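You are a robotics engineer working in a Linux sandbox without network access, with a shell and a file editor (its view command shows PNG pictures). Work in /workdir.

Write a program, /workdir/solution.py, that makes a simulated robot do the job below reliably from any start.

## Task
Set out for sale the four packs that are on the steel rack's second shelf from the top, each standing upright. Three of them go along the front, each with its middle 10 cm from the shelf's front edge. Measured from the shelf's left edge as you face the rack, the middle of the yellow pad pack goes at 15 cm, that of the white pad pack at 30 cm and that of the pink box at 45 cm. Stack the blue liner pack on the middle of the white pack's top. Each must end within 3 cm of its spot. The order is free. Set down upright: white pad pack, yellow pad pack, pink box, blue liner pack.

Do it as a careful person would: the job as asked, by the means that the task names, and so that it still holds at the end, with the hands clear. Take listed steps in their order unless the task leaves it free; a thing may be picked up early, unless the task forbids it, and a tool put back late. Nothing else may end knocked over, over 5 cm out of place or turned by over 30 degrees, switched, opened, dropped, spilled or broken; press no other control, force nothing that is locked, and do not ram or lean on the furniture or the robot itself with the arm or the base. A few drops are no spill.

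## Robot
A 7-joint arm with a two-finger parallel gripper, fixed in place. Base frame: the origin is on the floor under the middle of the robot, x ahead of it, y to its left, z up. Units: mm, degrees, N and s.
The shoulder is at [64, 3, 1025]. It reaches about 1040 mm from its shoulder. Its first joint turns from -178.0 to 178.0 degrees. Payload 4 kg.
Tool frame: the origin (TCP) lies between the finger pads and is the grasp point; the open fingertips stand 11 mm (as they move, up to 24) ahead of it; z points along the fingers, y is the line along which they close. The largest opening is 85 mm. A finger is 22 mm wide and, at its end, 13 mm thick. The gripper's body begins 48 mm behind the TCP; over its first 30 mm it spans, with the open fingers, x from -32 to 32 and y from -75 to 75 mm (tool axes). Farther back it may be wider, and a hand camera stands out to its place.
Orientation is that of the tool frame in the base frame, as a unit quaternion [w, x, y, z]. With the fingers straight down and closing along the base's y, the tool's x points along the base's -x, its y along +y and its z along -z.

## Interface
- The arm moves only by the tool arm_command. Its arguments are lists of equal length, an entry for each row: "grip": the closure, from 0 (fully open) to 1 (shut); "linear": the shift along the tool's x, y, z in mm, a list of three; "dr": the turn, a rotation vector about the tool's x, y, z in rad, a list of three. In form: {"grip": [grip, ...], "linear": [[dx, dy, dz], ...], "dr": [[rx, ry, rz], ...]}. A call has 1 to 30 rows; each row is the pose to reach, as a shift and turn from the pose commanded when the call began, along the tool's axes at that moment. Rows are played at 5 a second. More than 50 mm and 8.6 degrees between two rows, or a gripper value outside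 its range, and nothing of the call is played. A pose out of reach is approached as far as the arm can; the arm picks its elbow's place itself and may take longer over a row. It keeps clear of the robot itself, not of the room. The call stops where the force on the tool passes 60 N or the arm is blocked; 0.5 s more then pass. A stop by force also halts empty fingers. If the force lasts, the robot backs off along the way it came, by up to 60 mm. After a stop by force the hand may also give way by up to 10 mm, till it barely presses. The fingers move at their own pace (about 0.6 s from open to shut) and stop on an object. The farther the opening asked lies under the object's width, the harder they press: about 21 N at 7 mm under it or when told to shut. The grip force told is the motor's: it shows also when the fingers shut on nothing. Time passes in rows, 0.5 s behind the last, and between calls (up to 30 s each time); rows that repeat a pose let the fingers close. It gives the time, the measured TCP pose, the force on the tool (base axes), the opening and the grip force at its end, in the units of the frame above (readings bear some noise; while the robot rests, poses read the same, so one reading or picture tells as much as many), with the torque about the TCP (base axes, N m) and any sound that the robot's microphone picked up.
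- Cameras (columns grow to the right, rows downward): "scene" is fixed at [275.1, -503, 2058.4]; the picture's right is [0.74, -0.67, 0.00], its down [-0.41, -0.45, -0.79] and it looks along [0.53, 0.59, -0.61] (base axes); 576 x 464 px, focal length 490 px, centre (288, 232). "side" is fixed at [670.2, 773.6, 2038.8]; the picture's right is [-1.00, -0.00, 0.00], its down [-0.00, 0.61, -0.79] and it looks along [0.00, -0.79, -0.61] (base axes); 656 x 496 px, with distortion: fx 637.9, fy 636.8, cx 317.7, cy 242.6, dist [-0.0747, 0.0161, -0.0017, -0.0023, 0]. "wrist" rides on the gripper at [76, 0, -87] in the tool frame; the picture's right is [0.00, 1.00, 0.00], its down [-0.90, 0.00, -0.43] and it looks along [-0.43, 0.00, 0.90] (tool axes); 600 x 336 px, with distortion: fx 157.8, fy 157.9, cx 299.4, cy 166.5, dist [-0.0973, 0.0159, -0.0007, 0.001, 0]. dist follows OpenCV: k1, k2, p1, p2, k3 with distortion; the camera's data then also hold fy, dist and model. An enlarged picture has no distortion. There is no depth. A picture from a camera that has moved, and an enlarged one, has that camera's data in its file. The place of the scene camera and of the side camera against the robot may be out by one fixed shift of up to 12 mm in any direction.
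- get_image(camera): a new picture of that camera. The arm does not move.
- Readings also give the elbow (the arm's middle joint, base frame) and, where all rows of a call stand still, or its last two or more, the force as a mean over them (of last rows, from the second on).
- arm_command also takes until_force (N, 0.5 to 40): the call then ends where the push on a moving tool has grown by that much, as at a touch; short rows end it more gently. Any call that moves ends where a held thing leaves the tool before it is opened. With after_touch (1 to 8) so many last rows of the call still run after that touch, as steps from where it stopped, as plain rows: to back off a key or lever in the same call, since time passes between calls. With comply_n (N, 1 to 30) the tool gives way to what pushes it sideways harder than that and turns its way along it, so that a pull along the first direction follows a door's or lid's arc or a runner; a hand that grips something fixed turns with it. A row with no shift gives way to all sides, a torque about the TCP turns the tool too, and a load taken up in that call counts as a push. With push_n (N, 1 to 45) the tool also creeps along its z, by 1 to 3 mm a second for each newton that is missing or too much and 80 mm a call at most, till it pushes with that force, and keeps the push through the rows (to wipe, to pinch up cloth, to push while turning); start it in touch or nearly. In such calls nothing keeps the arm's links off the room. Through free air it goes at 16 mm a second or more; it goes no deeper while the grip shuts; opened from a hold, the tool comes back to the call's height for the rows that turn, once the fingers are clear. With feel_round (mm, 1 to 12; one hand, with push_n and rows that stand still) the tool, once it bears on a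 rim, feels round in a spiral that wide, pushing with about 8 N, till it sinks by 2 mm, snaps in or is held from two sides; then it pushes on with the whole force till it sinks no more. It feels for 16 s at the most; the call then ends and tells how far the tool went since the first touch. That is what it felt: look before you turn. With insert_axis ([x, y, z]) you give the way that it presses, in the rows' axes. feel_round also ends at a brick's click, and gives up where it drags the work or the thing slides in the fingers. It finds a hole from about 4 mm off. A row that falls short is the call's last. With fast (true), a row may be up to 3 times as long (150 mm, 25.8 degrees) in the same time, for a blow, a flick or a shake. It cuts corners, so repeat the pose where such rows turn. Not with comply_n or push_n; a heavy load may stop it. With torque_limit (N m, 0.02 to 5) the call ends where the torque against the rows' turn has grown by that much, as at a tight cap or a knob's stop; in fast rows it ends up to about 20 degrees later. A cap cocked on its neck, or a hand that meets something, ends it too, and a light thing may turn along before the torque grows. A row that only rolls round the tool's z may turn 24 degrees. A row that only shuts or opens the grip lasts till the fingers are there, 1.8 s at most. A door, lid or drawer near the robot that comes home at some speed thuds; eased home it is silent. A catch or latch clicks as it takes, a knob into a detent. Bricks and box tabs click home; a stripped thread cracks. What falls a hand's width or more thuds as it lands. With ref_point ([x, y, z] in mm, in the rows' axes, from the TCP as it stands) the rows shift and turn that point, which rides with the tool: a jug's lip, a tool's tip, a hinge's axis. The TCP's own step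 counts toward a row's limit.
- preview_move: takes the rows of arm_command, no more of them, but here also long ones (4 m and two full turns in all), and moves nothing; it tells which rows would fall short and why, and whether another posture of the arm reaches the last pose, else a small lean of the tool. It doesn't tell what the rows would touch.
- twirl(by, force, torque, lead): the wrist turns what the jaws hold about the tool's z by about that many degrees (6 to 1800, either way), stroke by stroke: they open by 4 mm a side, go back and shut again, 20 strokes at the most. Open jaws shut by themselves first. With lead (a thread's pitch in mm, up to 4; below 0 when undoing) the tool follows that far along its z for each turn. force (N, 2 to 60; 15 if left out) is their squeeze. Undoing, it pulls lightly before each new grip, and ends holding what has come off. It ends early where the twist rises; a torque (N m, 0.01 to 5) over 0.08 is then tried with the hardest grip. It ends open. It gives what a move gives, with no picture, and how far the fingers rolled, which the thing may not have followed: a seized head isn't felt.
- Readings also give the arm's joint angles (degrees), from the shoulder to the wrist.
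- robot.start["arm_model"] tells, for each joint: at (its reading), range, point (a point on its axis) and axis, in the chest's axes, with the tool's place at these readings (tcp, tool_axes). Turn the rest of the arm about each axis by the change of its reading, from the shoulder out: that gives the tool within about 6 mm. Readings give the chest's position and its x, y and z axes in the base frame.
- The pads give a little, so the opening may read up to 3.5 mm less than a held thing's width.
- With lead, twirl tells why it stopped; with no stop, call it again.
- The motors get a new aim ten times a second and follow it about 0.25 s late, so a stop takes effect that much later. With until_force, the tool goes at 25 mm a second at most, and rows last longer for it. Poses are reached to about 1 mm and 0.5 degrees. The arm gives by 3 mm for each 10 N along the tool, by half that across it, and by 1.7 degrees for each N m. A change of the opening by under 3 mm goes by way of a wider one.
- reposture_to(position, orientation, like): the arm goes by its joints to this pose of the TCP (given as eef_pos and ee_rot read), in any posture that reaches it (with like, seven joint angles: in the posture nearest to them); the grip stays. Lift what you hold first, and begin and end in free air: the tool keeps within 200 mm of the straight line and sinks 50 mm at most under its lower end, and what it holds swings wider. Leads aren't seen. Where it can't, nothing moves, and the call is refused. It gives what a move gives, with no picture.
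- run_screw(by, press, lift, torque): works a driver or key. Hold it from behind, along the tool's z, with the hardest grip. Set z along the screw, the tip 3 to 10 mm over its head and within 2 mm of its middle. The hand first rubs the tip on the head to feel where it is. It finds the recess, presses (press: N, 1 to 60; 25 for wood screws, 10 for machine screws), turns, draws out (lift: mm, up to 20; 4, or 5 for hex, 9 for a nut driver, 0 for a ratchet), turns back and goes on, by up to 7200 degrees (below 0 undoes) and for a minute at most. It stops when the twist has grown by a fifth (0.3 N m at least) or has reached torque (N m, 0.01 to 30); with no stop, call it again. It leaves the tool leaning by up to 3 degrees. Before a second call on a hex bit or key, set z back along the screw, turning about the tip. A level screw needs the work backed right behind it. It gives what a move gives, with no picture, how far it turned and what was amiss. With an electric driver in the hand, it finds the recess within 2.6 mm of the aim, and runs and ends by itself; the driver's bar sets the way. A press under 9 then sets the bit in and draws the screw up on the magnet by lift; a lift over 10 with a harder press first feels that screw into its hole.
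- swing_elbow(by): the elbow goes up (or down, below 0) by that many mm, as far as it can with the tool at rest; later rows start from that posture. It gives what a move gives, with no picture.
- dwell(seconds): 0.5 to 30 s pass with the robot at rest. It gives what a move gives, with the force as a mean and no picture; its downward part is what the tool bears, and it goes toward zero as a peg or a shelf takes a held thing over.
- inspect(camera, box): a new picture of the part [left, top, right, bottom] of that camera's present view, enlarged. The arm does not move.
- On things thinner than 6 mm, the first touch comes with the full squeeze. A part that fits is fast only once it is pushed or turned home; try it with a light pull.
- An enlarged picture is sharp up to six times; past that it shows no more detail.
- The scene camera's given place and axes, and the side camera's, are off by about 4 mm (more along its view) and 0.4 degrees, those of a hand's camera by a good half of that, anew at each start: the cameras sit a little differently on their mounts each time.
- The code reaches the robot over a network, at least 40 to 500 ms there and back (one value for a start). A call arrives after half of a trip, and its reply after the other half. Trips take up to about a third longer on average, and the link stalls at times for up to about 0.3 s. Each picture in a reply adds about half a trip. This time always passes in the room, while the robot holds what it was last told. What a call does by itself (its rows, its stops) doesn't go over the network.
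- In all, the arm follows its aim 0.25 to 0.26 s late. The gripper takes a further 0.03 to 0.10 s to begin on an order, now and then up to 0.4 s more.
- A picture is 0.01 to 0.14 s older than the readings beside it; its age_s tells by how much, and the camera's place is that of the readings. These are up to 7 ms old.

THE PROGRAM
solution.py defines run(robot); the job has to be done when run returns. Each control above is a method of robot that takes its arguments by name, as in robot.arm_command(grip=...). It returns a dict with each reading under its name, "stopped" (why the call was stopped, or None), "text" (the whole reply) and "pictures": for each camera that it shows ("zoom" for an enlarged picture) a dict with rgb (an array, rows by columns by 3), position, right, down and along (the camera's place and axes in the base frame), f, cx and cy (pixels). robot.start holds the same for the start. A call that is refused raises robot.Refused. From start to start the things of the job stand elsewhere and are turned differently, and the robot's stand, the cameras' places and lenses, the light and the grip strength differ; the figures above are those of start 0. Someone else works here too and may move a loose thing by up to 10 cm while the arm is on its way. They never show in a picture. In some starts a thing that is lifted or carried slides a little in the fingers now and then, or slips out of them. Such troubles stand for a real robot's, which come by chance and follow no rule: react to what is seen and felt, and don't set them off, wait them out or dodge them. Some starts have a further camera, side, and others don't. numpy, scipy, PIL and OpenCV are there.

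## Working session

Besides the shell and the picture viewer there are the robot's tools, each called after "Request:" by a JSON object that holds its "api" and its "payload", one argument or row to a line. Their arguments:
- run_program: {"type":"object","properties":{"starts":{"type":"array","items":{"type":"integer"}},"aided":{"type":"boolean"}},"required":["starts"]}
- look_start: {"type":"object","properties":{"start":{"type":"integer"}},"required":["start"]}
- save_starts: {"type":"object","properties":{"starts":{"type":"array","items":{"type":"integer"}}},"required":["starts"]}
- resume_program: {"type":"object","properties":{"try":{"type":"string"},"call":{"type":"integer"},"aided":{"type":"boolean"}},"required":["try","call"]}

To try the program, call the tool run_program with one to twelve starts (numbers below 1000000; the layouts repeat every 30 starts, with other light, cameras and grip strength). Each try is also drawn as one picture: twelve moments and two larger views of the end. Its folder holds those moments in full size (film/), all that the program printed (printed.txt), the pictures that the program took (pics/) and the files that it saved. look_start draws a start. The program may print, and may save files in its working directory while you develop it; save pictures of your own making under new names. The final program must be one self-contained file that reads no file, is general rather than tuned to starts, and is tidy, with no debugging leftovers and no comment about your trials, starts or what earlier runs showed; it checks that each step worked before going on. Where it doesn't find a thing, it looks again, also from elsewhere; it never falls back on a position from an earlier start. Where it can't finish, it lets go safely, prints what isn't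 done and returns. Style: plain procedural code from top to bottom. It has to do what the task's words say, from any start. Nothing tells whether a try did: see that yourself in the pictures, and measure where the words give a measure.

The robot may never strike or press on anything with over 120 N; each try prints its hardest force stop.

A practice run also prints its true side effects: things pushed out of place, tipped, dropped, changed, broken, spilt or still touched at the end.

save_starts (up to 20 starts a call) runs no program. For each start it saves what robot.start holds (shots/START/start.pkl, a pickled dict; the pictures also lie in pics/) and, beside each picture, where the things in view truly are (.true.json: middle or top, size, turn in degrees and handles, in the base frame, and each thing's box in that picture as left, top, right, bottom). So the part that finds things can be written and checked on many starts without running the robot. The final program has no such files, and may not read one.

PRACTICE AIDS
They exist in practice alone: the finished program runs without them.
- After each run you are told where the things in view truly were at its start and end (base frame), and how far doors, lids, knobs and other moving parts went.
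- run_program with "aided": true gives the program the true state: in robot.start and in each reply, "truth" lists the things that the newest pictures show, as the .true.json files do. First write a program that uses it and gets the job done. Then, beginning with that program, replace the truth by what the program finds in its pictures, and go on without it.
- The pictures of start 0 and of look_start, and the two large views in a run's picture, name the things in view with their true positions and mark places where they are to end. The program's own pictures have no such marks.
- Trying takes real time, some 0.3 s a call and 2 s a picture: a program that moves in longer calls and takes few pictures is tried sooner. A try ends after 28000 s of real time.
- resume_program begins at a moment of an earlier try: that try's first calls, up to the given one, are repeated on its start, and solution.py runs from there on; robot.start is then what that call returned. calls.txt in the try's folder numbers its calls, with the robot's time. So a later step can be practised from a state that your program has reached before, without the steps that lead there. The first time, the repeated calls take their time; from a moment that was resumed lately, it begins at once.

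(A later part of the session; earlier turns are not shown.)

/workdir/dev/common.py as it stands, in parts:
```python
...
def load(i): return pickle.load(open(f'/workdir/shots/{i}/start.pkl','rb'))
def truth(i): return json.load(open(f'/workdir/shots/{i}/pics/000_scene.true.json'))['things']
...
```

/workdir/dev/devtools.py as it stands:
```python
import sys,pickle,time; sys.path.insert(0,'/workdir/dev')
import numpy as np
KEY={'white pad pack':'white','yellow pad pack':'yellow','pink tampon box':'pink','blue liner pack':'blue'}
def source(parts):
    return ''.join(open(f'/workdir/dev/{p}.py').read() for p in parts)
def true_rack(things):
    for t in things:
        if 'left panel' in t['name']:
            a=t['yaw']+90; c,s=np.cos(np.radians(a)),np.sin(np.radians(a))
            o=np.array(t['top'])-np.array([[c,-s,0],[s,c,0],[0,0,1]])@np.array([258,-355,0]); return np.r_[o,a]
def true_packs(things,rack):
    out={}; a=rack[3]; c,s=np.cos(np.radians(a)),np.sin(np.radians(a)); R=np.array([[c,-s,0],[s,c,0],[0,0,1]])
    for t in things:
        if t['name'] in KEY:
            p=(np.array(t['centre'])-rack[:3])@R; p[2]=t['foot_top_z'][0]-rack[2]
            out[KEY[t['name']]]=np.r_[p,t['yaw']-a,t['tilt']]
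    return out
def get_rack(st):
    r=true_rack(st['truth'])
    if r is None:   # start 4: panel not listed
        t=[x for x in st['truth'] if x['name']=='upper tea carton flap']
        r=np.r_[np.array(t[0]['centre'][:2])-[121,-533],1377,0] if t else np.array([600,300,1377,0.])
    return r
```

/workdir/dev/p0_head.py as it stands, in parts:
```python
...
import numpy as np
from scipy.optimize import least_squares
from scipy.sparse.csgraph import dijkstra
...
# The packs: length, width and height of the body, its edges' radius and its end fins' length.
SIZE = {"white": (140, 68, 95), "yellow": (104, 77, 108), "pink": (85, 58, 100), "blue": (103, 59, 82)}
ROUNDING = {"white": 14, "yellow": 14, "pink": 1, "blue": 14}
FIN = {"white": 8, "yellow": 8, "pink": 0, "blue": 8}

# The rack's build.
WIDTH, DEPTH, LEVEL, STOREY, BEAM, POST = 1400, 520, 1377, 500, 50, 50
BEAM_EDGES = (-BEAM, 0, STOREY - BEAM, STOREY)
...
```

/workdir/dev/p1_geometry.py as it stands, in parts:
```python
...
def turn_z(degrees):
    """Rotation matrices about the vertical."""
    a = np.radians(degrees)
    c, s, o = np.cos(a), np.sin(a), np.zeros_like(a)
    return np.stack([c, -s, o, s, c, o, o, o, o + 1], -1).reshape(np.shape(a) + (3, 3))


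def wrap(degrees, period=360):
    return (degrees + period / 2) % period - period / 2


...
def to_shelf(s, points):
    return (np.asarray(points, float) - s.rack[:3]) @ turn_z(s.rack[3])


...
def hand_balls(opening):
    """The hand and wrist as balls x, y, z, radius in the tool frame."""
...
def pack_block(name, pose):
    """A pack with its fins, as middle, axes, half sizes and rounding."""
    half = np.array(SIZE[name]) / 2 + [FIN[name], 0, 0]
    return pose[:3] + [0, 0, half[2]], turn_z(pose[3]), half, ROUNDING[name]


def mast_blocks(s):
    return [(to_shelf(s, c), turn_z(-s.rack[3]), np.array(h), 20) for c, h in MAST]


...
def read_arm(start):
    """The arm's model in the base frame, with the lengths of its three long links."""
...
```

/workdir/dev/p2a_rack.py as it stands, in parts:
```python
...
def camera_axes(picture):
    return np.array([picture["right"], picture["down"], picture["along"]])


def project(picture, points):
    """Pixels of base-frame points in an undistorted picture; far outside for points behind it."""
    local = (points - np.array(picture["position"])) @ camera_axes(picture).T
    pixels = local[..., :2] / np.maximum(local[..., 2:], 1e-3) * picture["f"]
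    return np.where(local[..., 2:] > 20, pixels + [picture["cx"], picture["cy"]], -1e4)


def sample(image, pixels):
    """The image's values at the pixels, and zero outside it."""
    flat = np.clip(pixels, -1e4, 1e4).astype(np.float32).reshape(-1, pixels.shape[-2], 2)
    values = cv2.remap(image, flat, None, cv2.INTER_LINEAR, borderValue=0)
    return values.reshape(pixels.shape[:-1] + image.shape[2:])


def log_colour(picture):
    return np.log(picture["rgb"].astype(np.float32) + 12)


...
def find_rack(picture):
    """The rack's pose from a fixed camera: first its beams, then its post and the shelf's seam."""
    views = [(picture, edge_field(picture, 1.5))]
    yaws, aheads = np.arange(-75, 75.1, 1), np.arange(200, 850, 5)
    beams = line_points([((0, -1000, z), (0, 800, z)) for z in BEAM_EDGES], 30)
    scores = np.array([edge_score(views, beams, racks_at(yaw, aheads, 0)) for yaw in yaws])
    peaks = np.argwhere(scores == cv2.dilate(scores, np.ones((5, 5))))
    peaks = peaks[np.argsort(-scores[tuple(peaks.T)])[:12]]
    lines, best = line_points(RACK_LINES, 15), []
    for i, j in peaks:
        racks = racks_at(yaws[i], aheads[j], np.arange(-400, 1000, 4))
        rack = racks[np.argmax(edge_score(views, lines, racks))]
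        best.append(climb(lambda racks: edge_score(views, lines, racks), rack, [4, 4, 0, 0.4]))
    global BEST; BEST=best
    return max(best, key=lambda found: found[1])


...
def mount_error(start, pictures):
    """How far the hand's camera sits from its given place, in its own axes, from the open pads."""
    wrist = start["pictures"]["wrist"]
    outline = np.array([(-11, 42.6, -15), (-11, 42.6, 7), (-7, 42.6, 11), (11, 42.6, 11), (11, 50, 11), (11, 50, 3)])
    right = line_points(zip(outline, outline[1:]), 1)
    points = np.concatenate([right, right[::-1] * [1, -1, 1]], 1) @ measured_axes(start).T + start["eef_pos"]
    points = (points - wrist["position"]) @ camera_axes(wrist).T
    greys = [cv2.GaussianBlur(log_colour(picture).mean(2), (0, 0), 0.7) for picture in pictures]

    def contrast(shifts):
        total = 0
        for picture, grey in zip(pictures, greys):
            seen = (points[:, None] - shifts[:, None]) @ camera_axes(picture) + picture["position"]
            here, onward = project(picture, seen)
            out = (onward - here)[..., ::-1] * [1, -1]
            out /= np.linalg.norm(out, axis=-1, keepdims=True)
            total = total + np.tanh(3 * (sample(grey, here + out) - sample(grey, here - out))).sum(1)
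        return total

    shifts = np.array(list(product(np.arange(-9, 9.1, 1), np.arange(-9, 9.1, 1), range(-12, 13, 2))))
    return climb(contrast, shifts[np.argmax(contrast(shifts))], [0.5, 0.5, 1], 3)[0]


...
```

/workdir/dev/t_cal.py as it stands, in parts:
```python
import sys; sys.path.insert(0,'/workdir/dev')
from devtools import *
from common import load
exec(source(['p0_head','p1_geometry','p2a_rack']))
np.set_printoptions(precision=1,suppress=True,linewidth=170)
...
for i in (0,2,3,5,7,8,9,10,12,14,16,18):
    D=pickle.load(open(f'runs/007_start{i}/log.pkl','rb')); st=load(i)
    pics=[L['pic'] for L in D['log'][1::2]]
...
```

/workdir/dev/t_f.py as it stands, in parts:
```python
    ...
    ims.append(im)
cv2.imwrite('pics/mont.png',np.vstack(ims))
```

```bash
cd /workdir; python3 - <<'E'
p='/workdir/dev/p2a_rack.py'
t=open(p).read()
t=t.replace("[(-11, 42.6, -15), (-11, 42.6, 7), (-7, 42.6, 11), (11, 42.6, 11), (11, 50, 11), (11, 50, 3)]","[(-12, 42.6, -17), (-12, 42.6, 5), (-8, 42.6, 9), (10, 42.6, 9), (10, 50, 9), (10, 50, 1)]")
t=t.replace("    global BEST; BEST=best\n","")
open(p,'w').write(t)
E
python3 dev/t_cal.py | tail -1
cat > dev/p2b_packs.py <<'E'


# ---------------------------------------------------------------- seeing the packs

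def ramp(values, low, high):
    return np.clip((values - low) / (high - low), 0, 1)


def paint(mask, pixels):
    """Fill the convex hull of the pixels."""
    if np.abs(pixels).max() < 5000:
        cv2.fillConvexPoly(mask, cv2.convexHull(np.int32(16 * pixels)), 1, shift=4)


def read_view(s, picture):
    """A picture placed in the shelf frame, with a map for each pack: 1 for it, -1 for bare shelf."""
    view = {key: picture[key] for key in ("f", "cx", "cy")}
    view.update(zip(("right", "down", "along"), camera_axes(picture) @ turn_z(s.rack[3])))
    view["position"] = eye = to_shelf(s, picture["position"])
    colour = cv2.GaussianBlur(log_colour(picture), (0, 0), 0.8)
    v, u = np.indices(colour.shape[:2])
    rays = np.dstack([(u - view["cx"]) / view["f"], (v - view["cy"]) / view["f"], 1 + 0 * u])
    free = np.ones(u.shape, bool)
    for ball in (hand_balls(85)[:, :3] - s.mount[0]) @ s.mount[1].T, hand_balls(85)[:, 3]:
        pass
    return view
E
cat > dev/t_cue.py <<'E'
import sys; sys.path.insert(0,'/workdir/dev')
from devtools import *
from common import load
exec(source(['p0_head','p1_geometry','p2a_rack']))
ims=[]
for i,k in ((0,3),(14,3),(7,3),(9,3),(16,3),(10,3),(5,1),(18,1),(3,3)):
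    D=pickle.load(open(f'runs/007_start{i}/log.pkl','rb')); pic=D['log'][k]['pic']
    g=log_colour(pic).mean(2)
    a=np.abs(cv2.GaussianBlur(g,(0,0),0.8)-cv2.GaussianBlur(g,(0,0),1.6))
    g1=cv2.GaussianBlur(g,(0,0),1.0); gm=np.hypot(cv2.Sobel(g1,cv2.CV_32F,1,0,scale=1/8),cv2.Sobel(g1,cv2.CV_32F,0,1,scale=1/8))
    b=cv2.GaussianBlur(a,(0,0),1.5)
    print(i,np.median(b[150:250,380:420]),np.median(gm[150:250,380:420]))
    f=lambda x:np.repeat((np.clip(x,0,1)*255).astype(np.uint8)[...,None],3,2)
    sl=np.s_[110:320,200:400] if k==3 else np.s_[110:320,0:200]
    ims.append(np.vstack([pic['rgb'][...,::-1][sl],f(a/0.015)[sl],f(b/0.015)[sl],f(gm/0.03)[sl]]))
cv2.imwrite('pics/mont.png',np.hstack(ims))
E
python3 dev/t_cue.py
```

```text
[ 0.4 -0.1 -0.2] [1.5 1.7 1.5]
0 0.0017089543 0.0029844898
14 0.002504088 0.006694725
7 0.0018599497 0.0052324263
9 0.0015304874 0.002686951
16 0.0018491874 0.0030444236
10 0.0024521644 0.004135615
5 0.007405526 0.021061564
18 0.0044162427 0.016171655
3 0.0013650318 0.003112033
```

View /workdir/pics/mont.png

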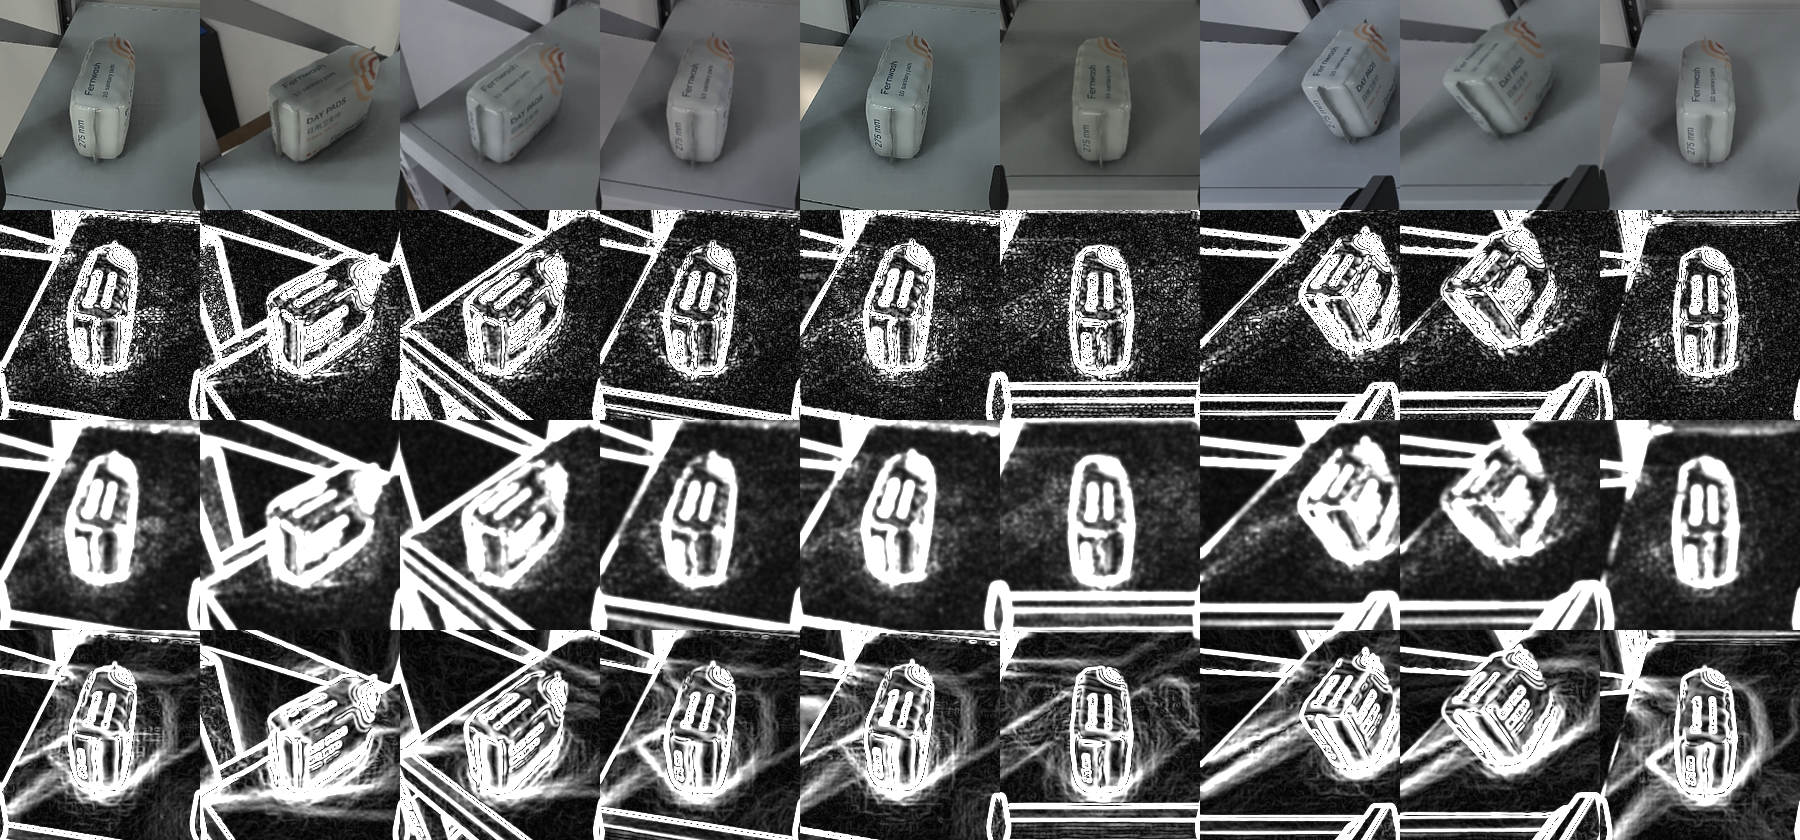

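```bash
cd /workdir; cat > dev/p2b_packs.py <<'E'


# ---------------------------------------------------------------- seeing the packs

def ramp(values, low, high):
    return np.clip((values - low) / (high - low), 0, 1)


def disc(radius):
    return cv2.getStructuringElement(cv2.MORPH_ELLIPSE, (2 * radius + 1, 2 * radius + 1))


def paint(mask, pixels):
    """Fill the convex hull of the pixels."""
    if np.abs(pixels).max() < 5000:
        cv2.fillConvexPoly(mask, cv2.convexHull(np.int32(16 * pixels)), 1, shift=4)


def hand_mask(s, picture):
    """The pixels that the open hand covers in a picture of its own camera."""
    mask, balls = np.zeros(picture["rgb"].shape[:2], np.uint8), hand_balls(85)
    place, axes = s.camera
    for ball in balls[balls[:, 2] > -100]:
        local = (ball[:3] + 1.1 * ball[3] * SPHERE - place) @ axes.T
        paint(mask, project(picture, local @ camera_axes(picture) + picture["position"]))
    return mask > 0


def read_view(s, picture):
    """The camera in the shelf frame, with a map for each pack: 1 where it shows, -1 for bare ground."""
    view = {key: picture[key] for key in ("f", "cx", "cy")}
    view.update(zip(("right", "down", "along"), camera_axes(picture) @ turn_z(s.rack[3])))
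    view["position"] = eye = to_shelf(s, picture["position"])
    v, u = np.indices(picture["rgb"].shape[:2])
    rays = np.dstack([u - view["cx"], v - view["cy"], view["f"] + 0 * u]) @ camera_axes(view)
    x, y = np.moveaxis(eye[:2] + rays[..., :2] * eye[2] / np.maximum(-rays[..., 2:], 1e-3), -1, 0)
    free = ~hand_mask(s, picture)
    shelf = free & (x > 0) & (x < 490) & (y < 0) & (y > -WIDTH)

    colour = cv2.GaussianBlur(log_colour(picture), (0, 0), 0.8)
    red, green, blue = np.moveaxis(colour, -1, 0)
    chroma = red - green + 1j * ((red + green) / 2 - blue)
    chroma -= np.median(chroma.real[shelf]) + 1j * np.median(chroma.imag[shelf])
    shows = {}
    for name, (hue, spread, strength) in COLOUR.items():
        off = np.abs(wrap(np.angle(chroma, deg=True) - hue))
        shows[name] = ramp(np.abs(chroma), 0.6 * strength, 1.4 * strength) * ramp(off, spread + 8, spread - 8)
    coloured = np.float32(sum(shows.values()) > 0.5)
    coloured = cv2.morphologyEx(cv2.morphologyEx(coloured, cv2.MORPH_OPEN, disc(2)), cv2.MORPH_CLOSE, disc(5))

    # The white pack has the shelf's colour, but the shelf has no fine detail.
    grey = colour.mean(2)
    detail = cv2.GaussianBlur(np.abs(grey - cv2.GaussianBlur(grey, (0, 0), 1.4)), (0, 0), 1.2)
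    noise = np.median(detail[shelf])
    plain = cv2.erode(np.float32(shelf & (x > 24) & (x < 470) & (np.abs(y + 697) > 8)) * (1 - coloured), disc(4))
    rough = np.float32(ramp(detail, noise + 0.004, noise + 0.011)) * plain
    rough = cv2.erode(cv2.morphologyEx(rough, cv2.MORPH_CLOSE, disc(5)) + 1 - plain, disc(2)).clip(0, 1) * plain

    above = free & (x > 0)
    bare = above * (1 - coloured) * (1 - rough)
    view["maps"] = {name: np.float32(above * shown - bare * (1 - shown)) for name, shown in shows.items()}
    view["maps"]["white"] = 2 * rough - plain
    return view


def pack_shape(name):
    """Points on the convex parts of a pack, its body and its fins, from its foot."""
    length, width, height = SIZE[name]
    corners = np.array(list(product((-1, 1), repeat=3)))
    half, rounding = np.array([length, width, height]) / 2, np.array(ROUNDING[name])
    octant = SPHERE[SPHERE.min(1) >= 0] * rounding + half - rounding
    fins = corners * [length / 2 + FIN[name], 1, 0.45 * height]
    return [part + [0, 0, height / 2] for part in ((corners[:, None] * octant).reshape(-1, 3), fins)]


def overlap(views, name, parts, pose):
    """The sum of the pack's maps within its outline at a pose, and the outline's area."""
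    total, area, turn = 0.0, 0.0, turn_z(pose[3])
    for view in views:
        pixels = [project(view, part @ turn.T + pose[:3]) for part in parts]
        low, high = np.maximum(np.int32(np.vstack(pixels).min(0)), 0), np.int32(np.vstack(pixels).max(0)) + 2
        window = view["maps"][name][low[1]:max(high[1], 0), low[0]:max(high[0], 0)]
        if window.size:
            mask = np.zeros(window.shape, np.float32)
            for part in pixels:
                paint(mask, part - low)
            total, area = total + np.vdot(mask, window), area + np.vdot(mask, np.abs(window))
    return total, area


def fit_pack(views, name, guess):
    """The pose near a guess at which the pack's outline fits the views best."""
    parts = pack_shape(name)

    def misfit(p):
        return -overlap(views, name, parts, np.array([p[0], p[1], guess[2], p[2]]))[0]

    best = guess[[0, 1, 3]]
    for size in (10, 4):
        found = minimize(misfit, best, method="Nelder-Mead", options=dict(
            initial_simplex=best + size * np.vstack([np.eye(3), -np.ones(3) / 2]), xatol=0.3, fatol=5))
        best = found.x
    return np.array([best[0], best[1], guess[2], wrap(best[2], 180)]), -found.fun


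def locate(views, name, level=0):
    """Search the whole shelf for a pack that stands at a level; its pose and how well it fits."""
    x, y = (v.ravel() for v in np.meshgrid(np.arange(20, 480, 10), np.arange(-1000, 0, 10)))
    cloud = np.array(list(product((-28, -14, 0, 14, 28), (-24, 0, 24), (0.1, 0.37, 0.63, 0.9)))) * [1, 1, SIZE[name][2]]
    points = np.c_[x, y, level + 0 * x][:, None] + cloud
    votes = sum(sample(cv2.blur(view["maps"][name], (5, 5)), project(view, points)).sum(1) for view in views)
    near = votes > votes.max() - 0.1 * abs(votes.max())
    near &= np.hypot(x - x[votes.argmax()], y - y[votes.argmax()]) < 60
    fits = [fit_pack(views, name, np.array([x[near].mean(), y[near].mean(), level, heading]))
            for heading in (-60, -15, 30, 75)]
    return max(fits, key=lambda fit: fit[1])
E
python3 - <<'E'
p='/workdir/dev/p0_head.py'
t=open(p).read()
t=t.replace("import least_squares","import least_squares, minimize")
t=t.replace('''
# The rack's build.''','''# Their hue and its spread in degrees, and the least strength of their colour against the shelf's.
COLOUR = {"yellow": (76, 17, 0.22), "pink": (10, 32, 0.09), "blue": (228, 30, 0.18)}
SPHERE = np.array([np.divide(d, np.linalg.norm(d)) for d in product((-1, 0, 1), repeat=3) if any(d)])

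# The rack's build.''')
open(p,'w').write(t)
E
cat >> dev/devtools.py <<'E'
def dataset(g,runs=('007',),pick=None):
    """yields start, s, list of (view, picture, truth)"""
    import glob
    from common import load
    from types import SimpleNamespace
    for r in runs:
      for f in sorted(glob.glob(f'/workdir/runs/{r}_start*/log.pkl')):
        i=int(f.split('start')[1].split('/')[0]); D=pickle.load(open(f,'rb')); st=load(i%30)
        w=st['pictures']['wrist']; R=g['measured_axes'](st)
        e=g['mount_error'](st,[L['pic'] for L in D['log'][1:6:2]]) if 'mount' not in D else D['mount']
        s=SimpleNamespace(rack=D['rack'],camera=((w['position']+e@g['camera_axes'](w)-np.array(st['eef_pos']))@R,g['camera_axes'](w)@R))
        out=[]
        for L in D['log']:
            pic=dict(L['pic'],position=L['pic']['position']+e@g['camera_axes'](L['pic']))
            out.append((g['read_view'](s,pic),pic,true_packs(L['truth'],D['rack'])))
        yield i,s,out
E
cat > dev/t_maps.py <<'E'
import sys; sys.path.insert(0,'/workdir/dev')
from devtools import *
exec(source(['p0_head','p1_geometry','p2a_rack','p2b_packs']))
rows=[]
for n,(i,s,out) in enumerate(dataset(globals())):
    if n%2: continue
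    v,pic,tr=out[[1,3,5,0,7,1][n//2]]
    f=lambda x:np.repeat((127+127*x).astype(np.uint8)[...,None],3,2)
    im=[np.ascontiguousarray(pic['rgb'][...,::-1])]+[f(v['maps'][k]) for k in ('white','yellow','pink','blue')]
    rows.append(np.hstack([cv2.resize(x,(400,222),interpolation=cv2.INTER_AREA) for x in im]))
cv2.imwrite('pics/mont.png',np.vstack(rows))
E
time python3 dev/t_maps.py
```

```text
real	0m14.910s
user	0m11.231s
sys	0m3.:00s
```

View /workdir/pics/mont.png

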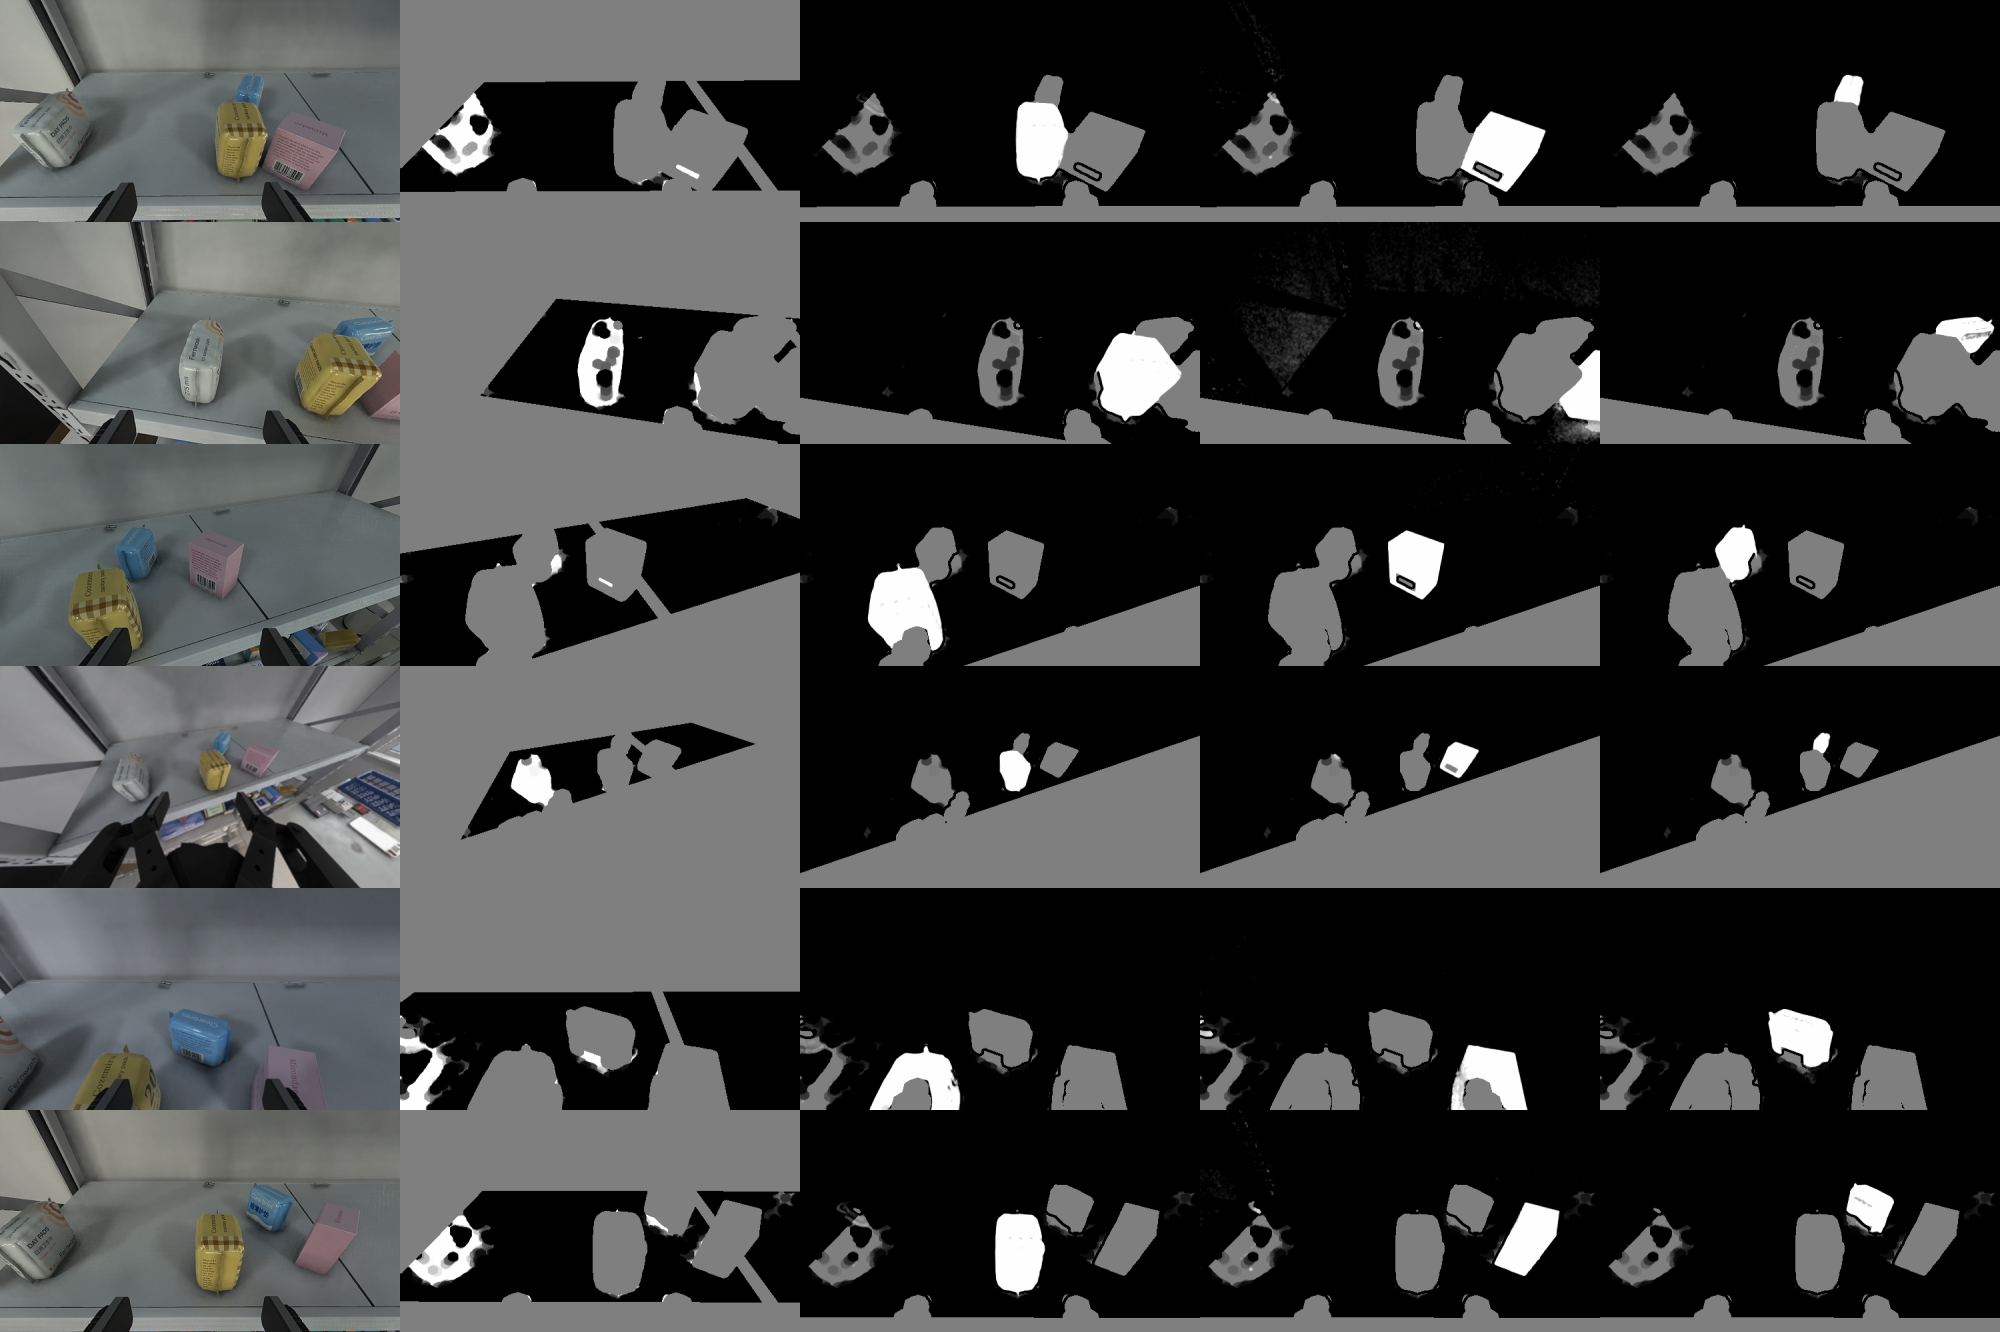

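```bash
cd /workdir; python3 - <<'E'
p='/workdir/dev/p2b_packs.py'
t=open(p).read()
t=t.replace('''    rough = cv2.erode(cv2.morphologyEx(rough, cv2.MORPH_CLOSE, disc(5)) + 1 - plain, disc(2)).clip(0, 1) * plain
''','''    rough = cv2.morphologyEx(rough, cv2.MORPH_CLOSE, disc(5))
    _, patches, sizes, _ = cv2.connectedComponentsWithStats(np.uint8(plain * (rough < 0.4)))
    rough[(sizes[patches, 4] < (view["f"] / 5) ** 2) & (plain > 0)] = 1
    rough = cv2.erode(rough + 1 - plain, disc(2)).clip(0, 1) * plain
''')
t=t.replace("bare = above * (1 - coloured) * (1 - rough)","bare = above * (1 - coloured) * (1 - cv2.dilate(rough, disc(3)))")
open(p,'w').write(t)
E
cat > dev/t_shape.py <<'E'
import sys; sys.path.insert(0,'/workdir/dev')
from devtools import *
exec(source(['p0_head','p1_geometry','p2a_rack','p2b_packs']))
np.set_printoptions(precision=1,suppress=True,linewidth=170)
data=[(v,tr) for i,s,out in dataset(globals()) for v,pic,tr in out[1::2]]
corners=np.array(list(product((-1,1),repeat=3)))
def shape(p):
    L,W,H,rx,ry,rz,fin,ox,z0,fz=p
    half=np.array([L,W,H-z0])/2; r=np.abs([rx,ry,rz])
    o=SPHERE[SPHERE.min(1)>=0]*r+half-r
    return [(corners[:,None]*o).reshape(-1,3)+[ox,0,(H+z0)/2], corners*[L/2+fin,1,fz]+[ox,0,H/2]]
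for name in SIZE:
    d=[(v,tr[name]) for v,tr in data if name in tr]
    def sc(p):
        sh=shape(p); r=[overlap([v],name,sh,t) for v,t in d]
        return -sum(a/(b0+500) for (a,b),b0 in zip(r,B))
    p=np.r_[SIZE[name],[ROUNDING[name]]*3,FIN[name],0,0,.45*SIZE[name][2]].astype(float)
    B=[overlap([v],name,shape(p),t)[1] for v,t in d]
    s0=sc(p)
    for sz in (5,2):
        r=minimize(sc,p,method='Nelder-Mead',options=dict(initial_simplex=p+sz*np.vstack([np.eye(10),np.zeros(10)]),maxfev=900,xatol=.2,fatol=.005)); p=r.x
    print(name,p,s0,r.fun,len(d))
E
time python3 dev/t_shape.py
```

```text
white [131.8  67.5  97.9  22.7  24.8  15.    7.7  -7.1 -11.9  47.8] -19.223202 -21.857067108154297 48
yellow [103.1  72.7 106.6  20.8  19.6  10.4   7.4  -0.5   1.5  49.4] -31.504728 -34.79356002807617 48
pink [ 86.   58.5 100.1   2.    1.7   3.   -1.3  -0.2  -0.5  47.3] -32.817204 -32.89164352416992 48
blue [104.4  55.6  82.1  17.7  16.6  17.1   6.1  -0.2  -3.   37.9] -33.127903 -34.45572280883789 48
real	0m30.797s
user	0m24.515s
sys	0m6.519s
```

```bash
cd /workdir; python3 - <<'E'
p='/workdir/dev/p0_head.py'
t=open(p).read()
t=t.replace('"white": (140, 68, 95), "yellow": (104, 77, 108), "pink": (85, 58, 100), "blue": (103, 59, 82)','"white": (136, 68, 95), "yellow": (103, 75, 108), "pink": (85, 58, 100), "blue": (104, 57, 82)')
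t=t.replace('{"white": 14, "yellow": 14, "pink": 1, "blue": 14}','{"white": 16, "yellow": 18, "pink": 1, "blue": 16}')
t=t.replace('{"white": 8, "yellow": 8, "pink": 0, "blue": 8}','{"white": 8, "yellow": 8, "pink": 0, "blue": 7}')
open(p,'w').write(t)
E
cat > dev/t_loc.py <<'E'
import sys; sys.path.insert(0,'/workdir/dev')
from devtools import *
exec(source(['p0_head','p1_geometry','p2a_rack','p2b_packs']))
np.set_printoptions(precision=1,suppress=True,linewidth=190)
E={}
for i,s,out in dataset(globals()):
    tr={}
    for v,p,t in out: tr.update(t)
    line=f'{i:2d}'; t0=time.time()
    for name,sets in (('white',([0],[3],[1,3])),('yellow',([0],[1],[1,5])),('pink',([0],[5],[1,5])),('blue',([0],[7],[5,7]))):
        for k,ix in enumerate(sets):
            vs=[out[j][0] for j in ix]
            pose,sc=locate(vs,name); a,b=overlap(vs,name,pack_shape(name),pose)
            d=pose-tr[name][:4]; d[3]=wrap(d[3],180); d=d[[0,1,3]]
            if name=='white': d[0]+=6
            E.setdefault((name,k),[]).append(np.r_[d,a/b])
    print(line,round(time.time()-t0,1),end=';')
print()
for k,v in E.items():
    v=np.array(v); print(k,'mean',v[:,:3].mean(0),'sd',v[:,:3].std(0),'max',np.abs(v[:,:3]).max(0),'q',v[:,3].min().round(2),v[:,3].mean().round(2))
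E
time python3 dev/t_loc.py
```

```text
 0 1.7;10 1.6;12 1.5;14 1.7;16 1.7;18 1.6; 2 1.8; 3 1.5; 5 1.5; 7 1.6; 8 1.5; 9 1.5;
('white', 0) mean [-13.3  -8.9   1.9] sd [14.9  7.3 16. ] max [47.6 27.8 40.8] q 0.91 0.95
('white', 1) mean [-0.5 -0.6  2.2] sd [1.5 1.4 1.6] max [4.1 4.7 4.2] q 0.89 0.92
('white', 2) mean [-1.5 -0.9  3.7] sd [2.2 2.  1.8] max [5.6 7.3 7.1] q 0.61 0.84
('yellow', 0) mean [ 0.  -0.4 -1.5] sd [1.4 1.1 1.8] max [3.6 2.1 4.1] q 0.91 0.97
('yellow', 1) mean [ 0.4 -0.3 -0.9] sd [1.2 0.9 1. ] max [3.  1.8 2.4] q 0.97 0.98
('yellow', 2) mean [ 0.   0.1 -0.3] sd [0.9 0.9 1.1] max [2.  2.  2.6] q 0.95 0.96
('pink', 0) mean [-4.4  2.7 -1.9] sd [12.4  4.9  8.4] max [45.3 18.5 29.4] q 0.59 0.95
('pink', 1) mean [-0.3  0.1  0.4] sd [1.1 0.7 0.6] max [2.  1.7 1.8] q 0.96 0.99
('pink', 2) mean [-0.1  0.2 -0. ] sd [1.  0.8 0.5] max [2.1 1.8 0.9] q 0.97 0.98
('blue', 0) mean [-1.8  1.6  0.8] sd [2.4 1.6 2.2] max [7.2 4.  4. ] q 0.9 0.95
('blue', 1) mean [-1.7  0.4  0.5] sd [1.1 0.6 1.6] max [3.9 1.8 3.4] q 0.94 0.96
('blue', 2) mean [-1.2  0.4  0.5] sd [1.4 0.8 1.7] max [3.9 1.7 3.6] q 0.94 0.96
real	0m38.426s
user	0m31.617s
sys	0m7.501s
```

```bash
cd /workdir; python3 - <<'E'
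p='/workdir/dev/p2b_packs.py'
t=open(p).read()
a=t.index("    noise = np.median(detail[shelf])"); b=t.index("    return view\n")
t=t[:a]+'''    rough = np.float32(ramp(detail - np.median(detail[shelf]), 0.004, 0.011))
    above = np.float32(free & (x > 0))
    grey_ground = cv2.erode(above * (1 - coloured), disc(4))
    plain = grey_ground * cv2.erode(np.float32(shelf & (x > 24) & (x < 470) & (np.abs(y + 697) > 8)), disc(4))
    rough = np.maximum(cv2.morphologyEx(rough * plain, cv2.MORPH_CLOSE, disc(5)), rough)
    _, patches, sizes, _ = cv2.connectedComponentsWithStats(np.uint8(grey_ground * (rough < 0.4)))
    rough[sizes[patches, 4] < (view["f"] / 5) ** 2] = 1
    rough = cv2.erode(np.maximum(rough, 1 - grey_ground), disc(2))

    bare = above * (1 - coloured) * (1 - cv2.dilate(rough * plain, disc(3)))
    view["maps"] = {name: np.float32(above * shown - bare * (1 - shown)) for name, shown in shows.items()}
    view["maps"]["white"] = rough * plain - (1 - rough) * grey_ground
'''+t[b:]
open(p,'w').write(t)
E
python3 dev/t_loc.py; python3 dev/t_maps.py
```

```text
 0 1.4;10 1.5;12 1.5;14 1.5;16 1.5;18 1.7; 2 1.6; 3 1.5; 5 1.6; 7 1.6; 8 1.5; 9 1.6;
('white', 0) mean [-11.8 -10.4   6.4] sd [11.2  8.8  8.5] max [40.3 35.1 20.1] q 0.24 0.82
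('white', 1) mean [-0.5 -1.   2.8] sd [1.5 2.5 2.7] max [ 4.  9. 10.] q 0.61 0.9
('white', 2) mean [-1.  -1.2  4. ] sd [1.9 2.5 2.8] max [ 3.7  9.2 11.2] q 0.3 0.76
('yellow', 0) mean [ 0.2 -0.4 -1.5] sd [1.9 1.2 1.8] max [5.5 2.9 4.1] q 0.91 0.97
('yellow', 1) mean [ 0.4 -0.2 -0.9] sd [1.2 0.9 1. ] max [3.  1.8 2.4] q 0.97 0.98
('yellow', 2) mean [ 0.   0.2 -0.3] sd [0.9 0.8 1.1] max [2.  2.  2.6] q 0.95 0.96
('pink', 0) mean [-4.5  2.6 -1.9] sd [12.7  5.   8.6] max [46.2 18.9 30.1] q 0.6 0.95
('pink', 1) mean [-0.3  0.1  0.3] sd [1.1 0.6 0.4] max [2.  1.7 0.8] q 0.96 0.99
('pink', 2) mean [-0.2  0.2 -0.1] sd [0.9 0.8 0.4] max [2.1 1.8 0.7] q 0.97 0.98
('blue', 0) mean [-1.9  1.7  0.8] sd [2.4 1.6 2.2] max [7.2 4.  3.8] q 0.9 0.95
('blue', 1) mean [-1.6  0.4  0.5] sd [1.  0.7 1.6] max [3.9 1.8 3.4] q 0.94 0.96
('blue', 2) mean [-1.3  0.4  0.6] sd [1.4 0.8 1.8] max [3.9 1.8 3.8] q 0.93 0.96
```

View /workdir/pics/mont.png

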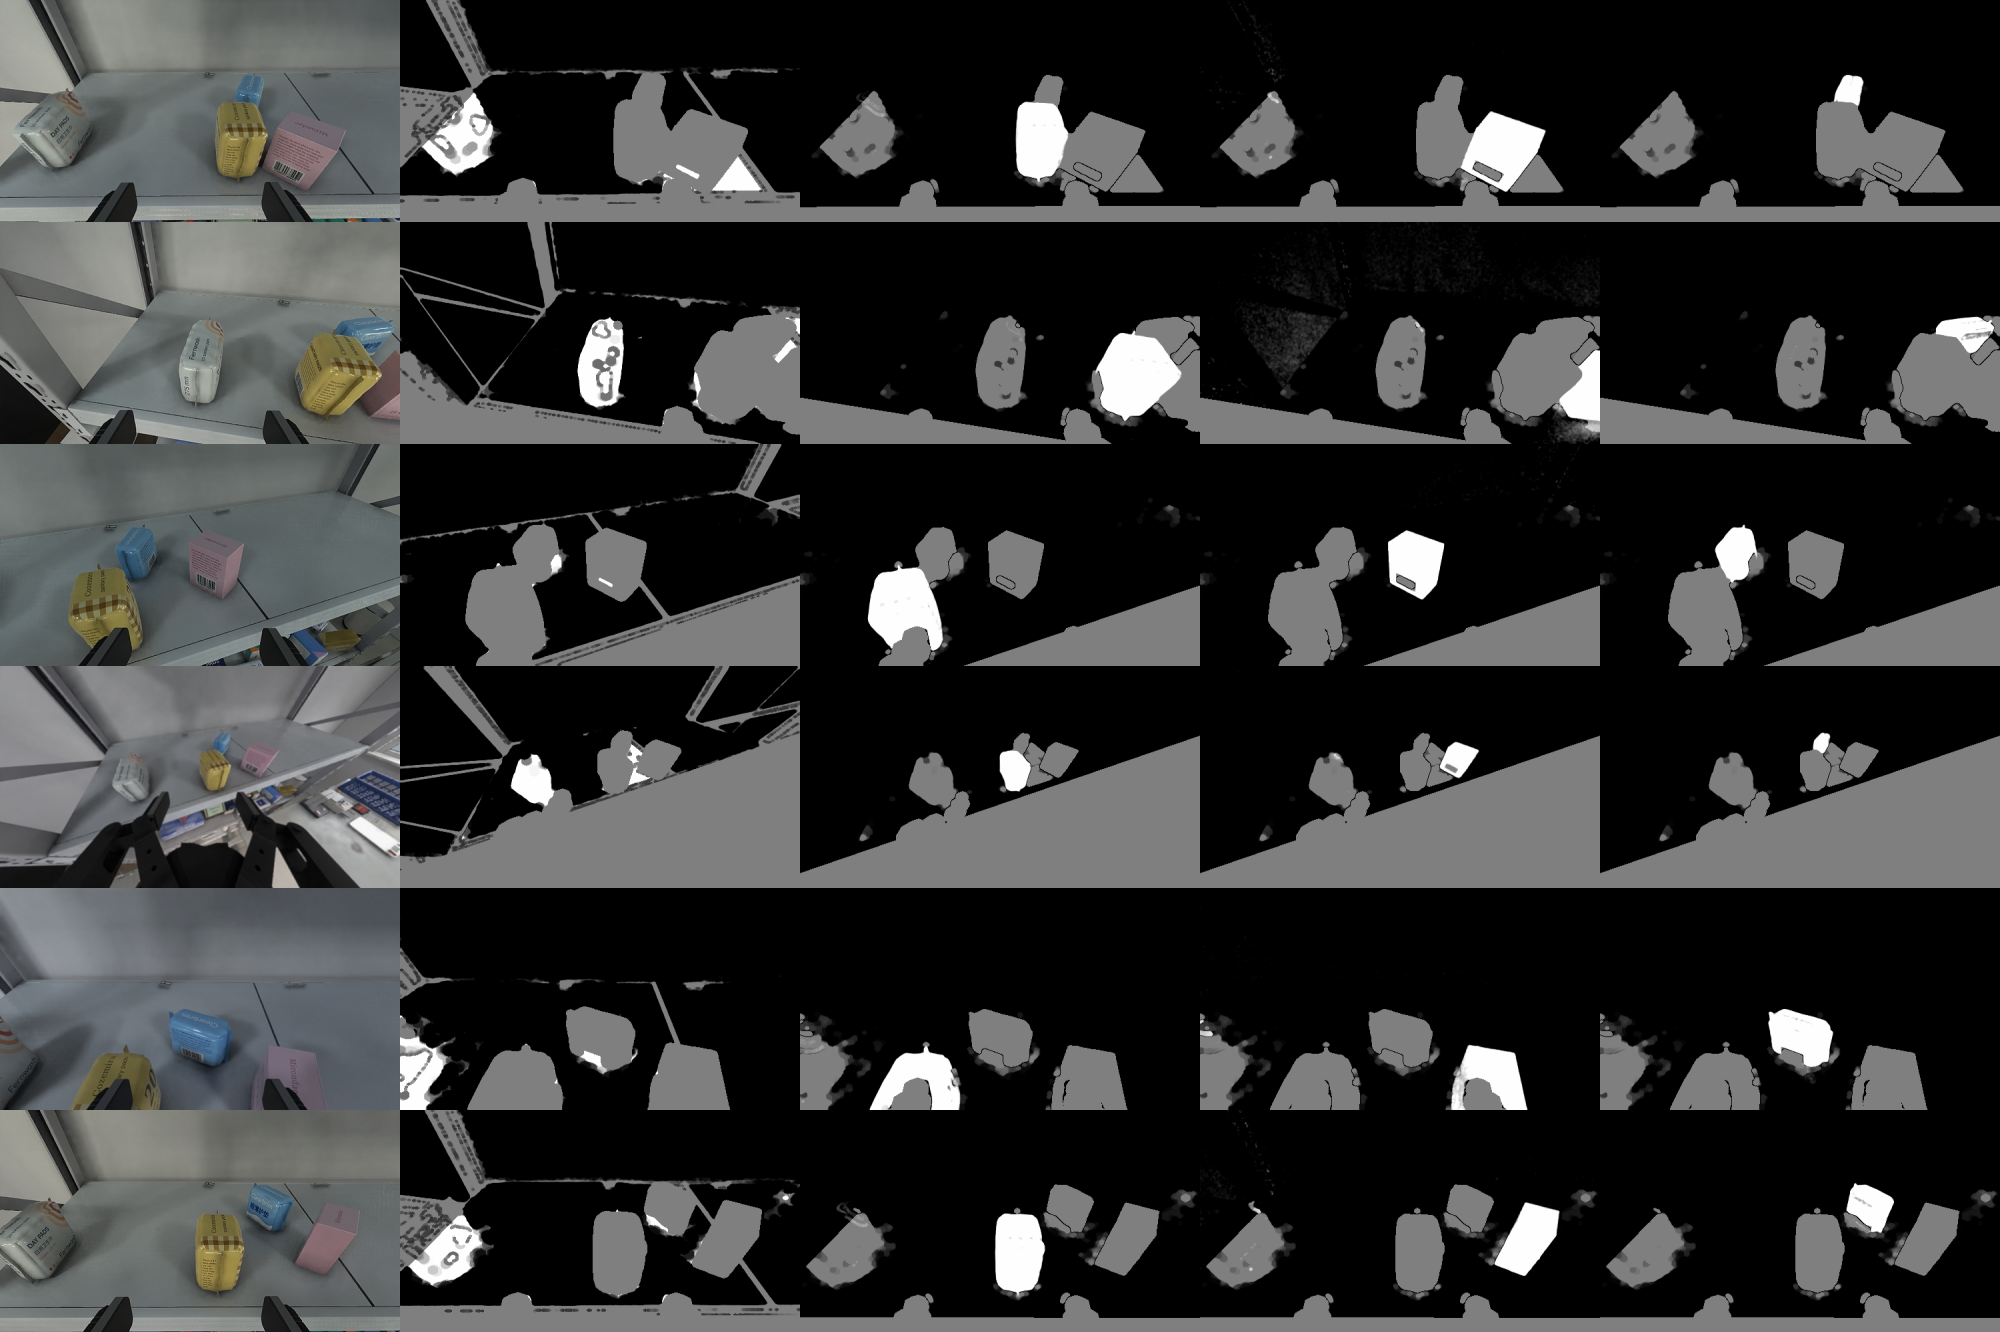

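```bash
cd /workdir; python3 - <<'E'
p='/workdir/dev/p2b_packs.py'
t=open(p).read()
a=t.index("    rough = np.float32(ramp(detail - np.median"); b=t.index("    return view\n")
t=t[:a]+'''    plain = cv2.erode(np.float32(shelf & (x > 24) & (x < 470) & (np.abs(y + 697) > 8)) * (1 - coloured), disc(4))
    rough = np.float32(ramp(detail - np.median(detail[shelf]), 0.005, 0.013)) * plain
    rough = cv2.morphologyEx(rough, cv2.MORPH_CLOSE, disc(5))
    _, patches, sizes, _ = cv2.connectedComponentsWithStats(np.uint8(rough < 0.4))
    rough[sizes[patches, 4] < (view["f"] / 4) ** 2] = 1
    rough = cv2.erode(np.maximum(rough, 1 - plain), disc(2)) * plain

    above = free & (x > 0)
    bare = above * (1 - coloured) * (1 - cv2.dilate(rough, disc(3)))
    view["maps"] = {name: np.float32(above * shown - bare * (1 - shown)) for name, shown in shows.items()}
    view["maps"]["white"] = 2 * rough - plain
'''+t[b:]
open(p,'w').write(t)
E
python3 dev/t_loc.py | head -4
cat > dev/t_lay.py <<'E'
import sys; sys.path.insert(0,'/workdir/dev')
from devtools import *
from common import load,truth
exec(source(['p0_head','p1_geometry']))
np.set_printoptions(precision=0,suppress=True,linewidth=190)
ims=[]
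for i in range(20):
    st=load(i); tr=truth(i); rack=get_rack(dict(truth=tr)); P=true_packs(tr,rack)
    s=SimpleNamespace(rack=rack,arm=read_arm(st)); sh=to_shelf(s,s.arm.shoulder)
    im=np.full((440,380,3),255,np.uint8); f=lambda p:tuple(int(v) for v in (30+(50-p[1])*.4,210-p[0]*.4))
    cv2.rectangle(im,f((0,0)),f((500,-1400)),(0,0,0),1); cv2.circle(im,f(sh),6,(0,0,255),-1)
    for m,ax,h,r in mast_blocks(s): cv2.circle(im,f(m),int(h[0]*.4),(99,99,99),1)
    for n,p in P.items():
        m,ax,h,r=pack_block(n,p[:4]); c=[m+ax@(h*[a,b,0]) for a,b in ((1,1),(1,-1),(-1,-1),(-1,1))]
        cv2.fillConvexPoly(im,np.array([f(x) for x in c]),dict(white=(170,170,170),yellow=(0,200,230),pink=(200,150,255),blue=(255,150,0))[n])
    for n,p in SPOT.items(): cv2.circle(im,f(p),2,(0,150,0),-1)
    cv2.putText(im,str(i),(5,430),0,.7,(0,0,0),2); ims.append(im)
    print(i,sh,{n[0]:p[[0,1,3]] for n,p in P.items()}.__repr__().replace('array',''))
cv2.imwrite('pics/mont.png',np.vstack([np.hstack(ims[k*5:k*5+5]) for k in range(4)]))
E
python3 dev/t_lay.py >/dev/null
```

```text
 0 1.6;10 1.7;12 1.7;14 2.0;16 1.6;18 1.7; 2 1.6; 3 1.9; 5 1.7; 7 1.6; 8 1.6; 9 1.5;
('white', 0) mean [-9.3 -7.1  6.2] sd [12.5  6.2 14.7] max [49.1 23.4 41.7] q 0.87 0.93
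('white', 1) mean [-0.2 -0.5  2.1] sd [1.3 1.1 1.5] max [3.5 3.5 4.2] q 0.74 0.88
('white', 2) mean [-0.3 -0.6  3.7] sd [1.8 1.4 1.9] max [3.7 4.7 6.3] q 0.52 0.76
```

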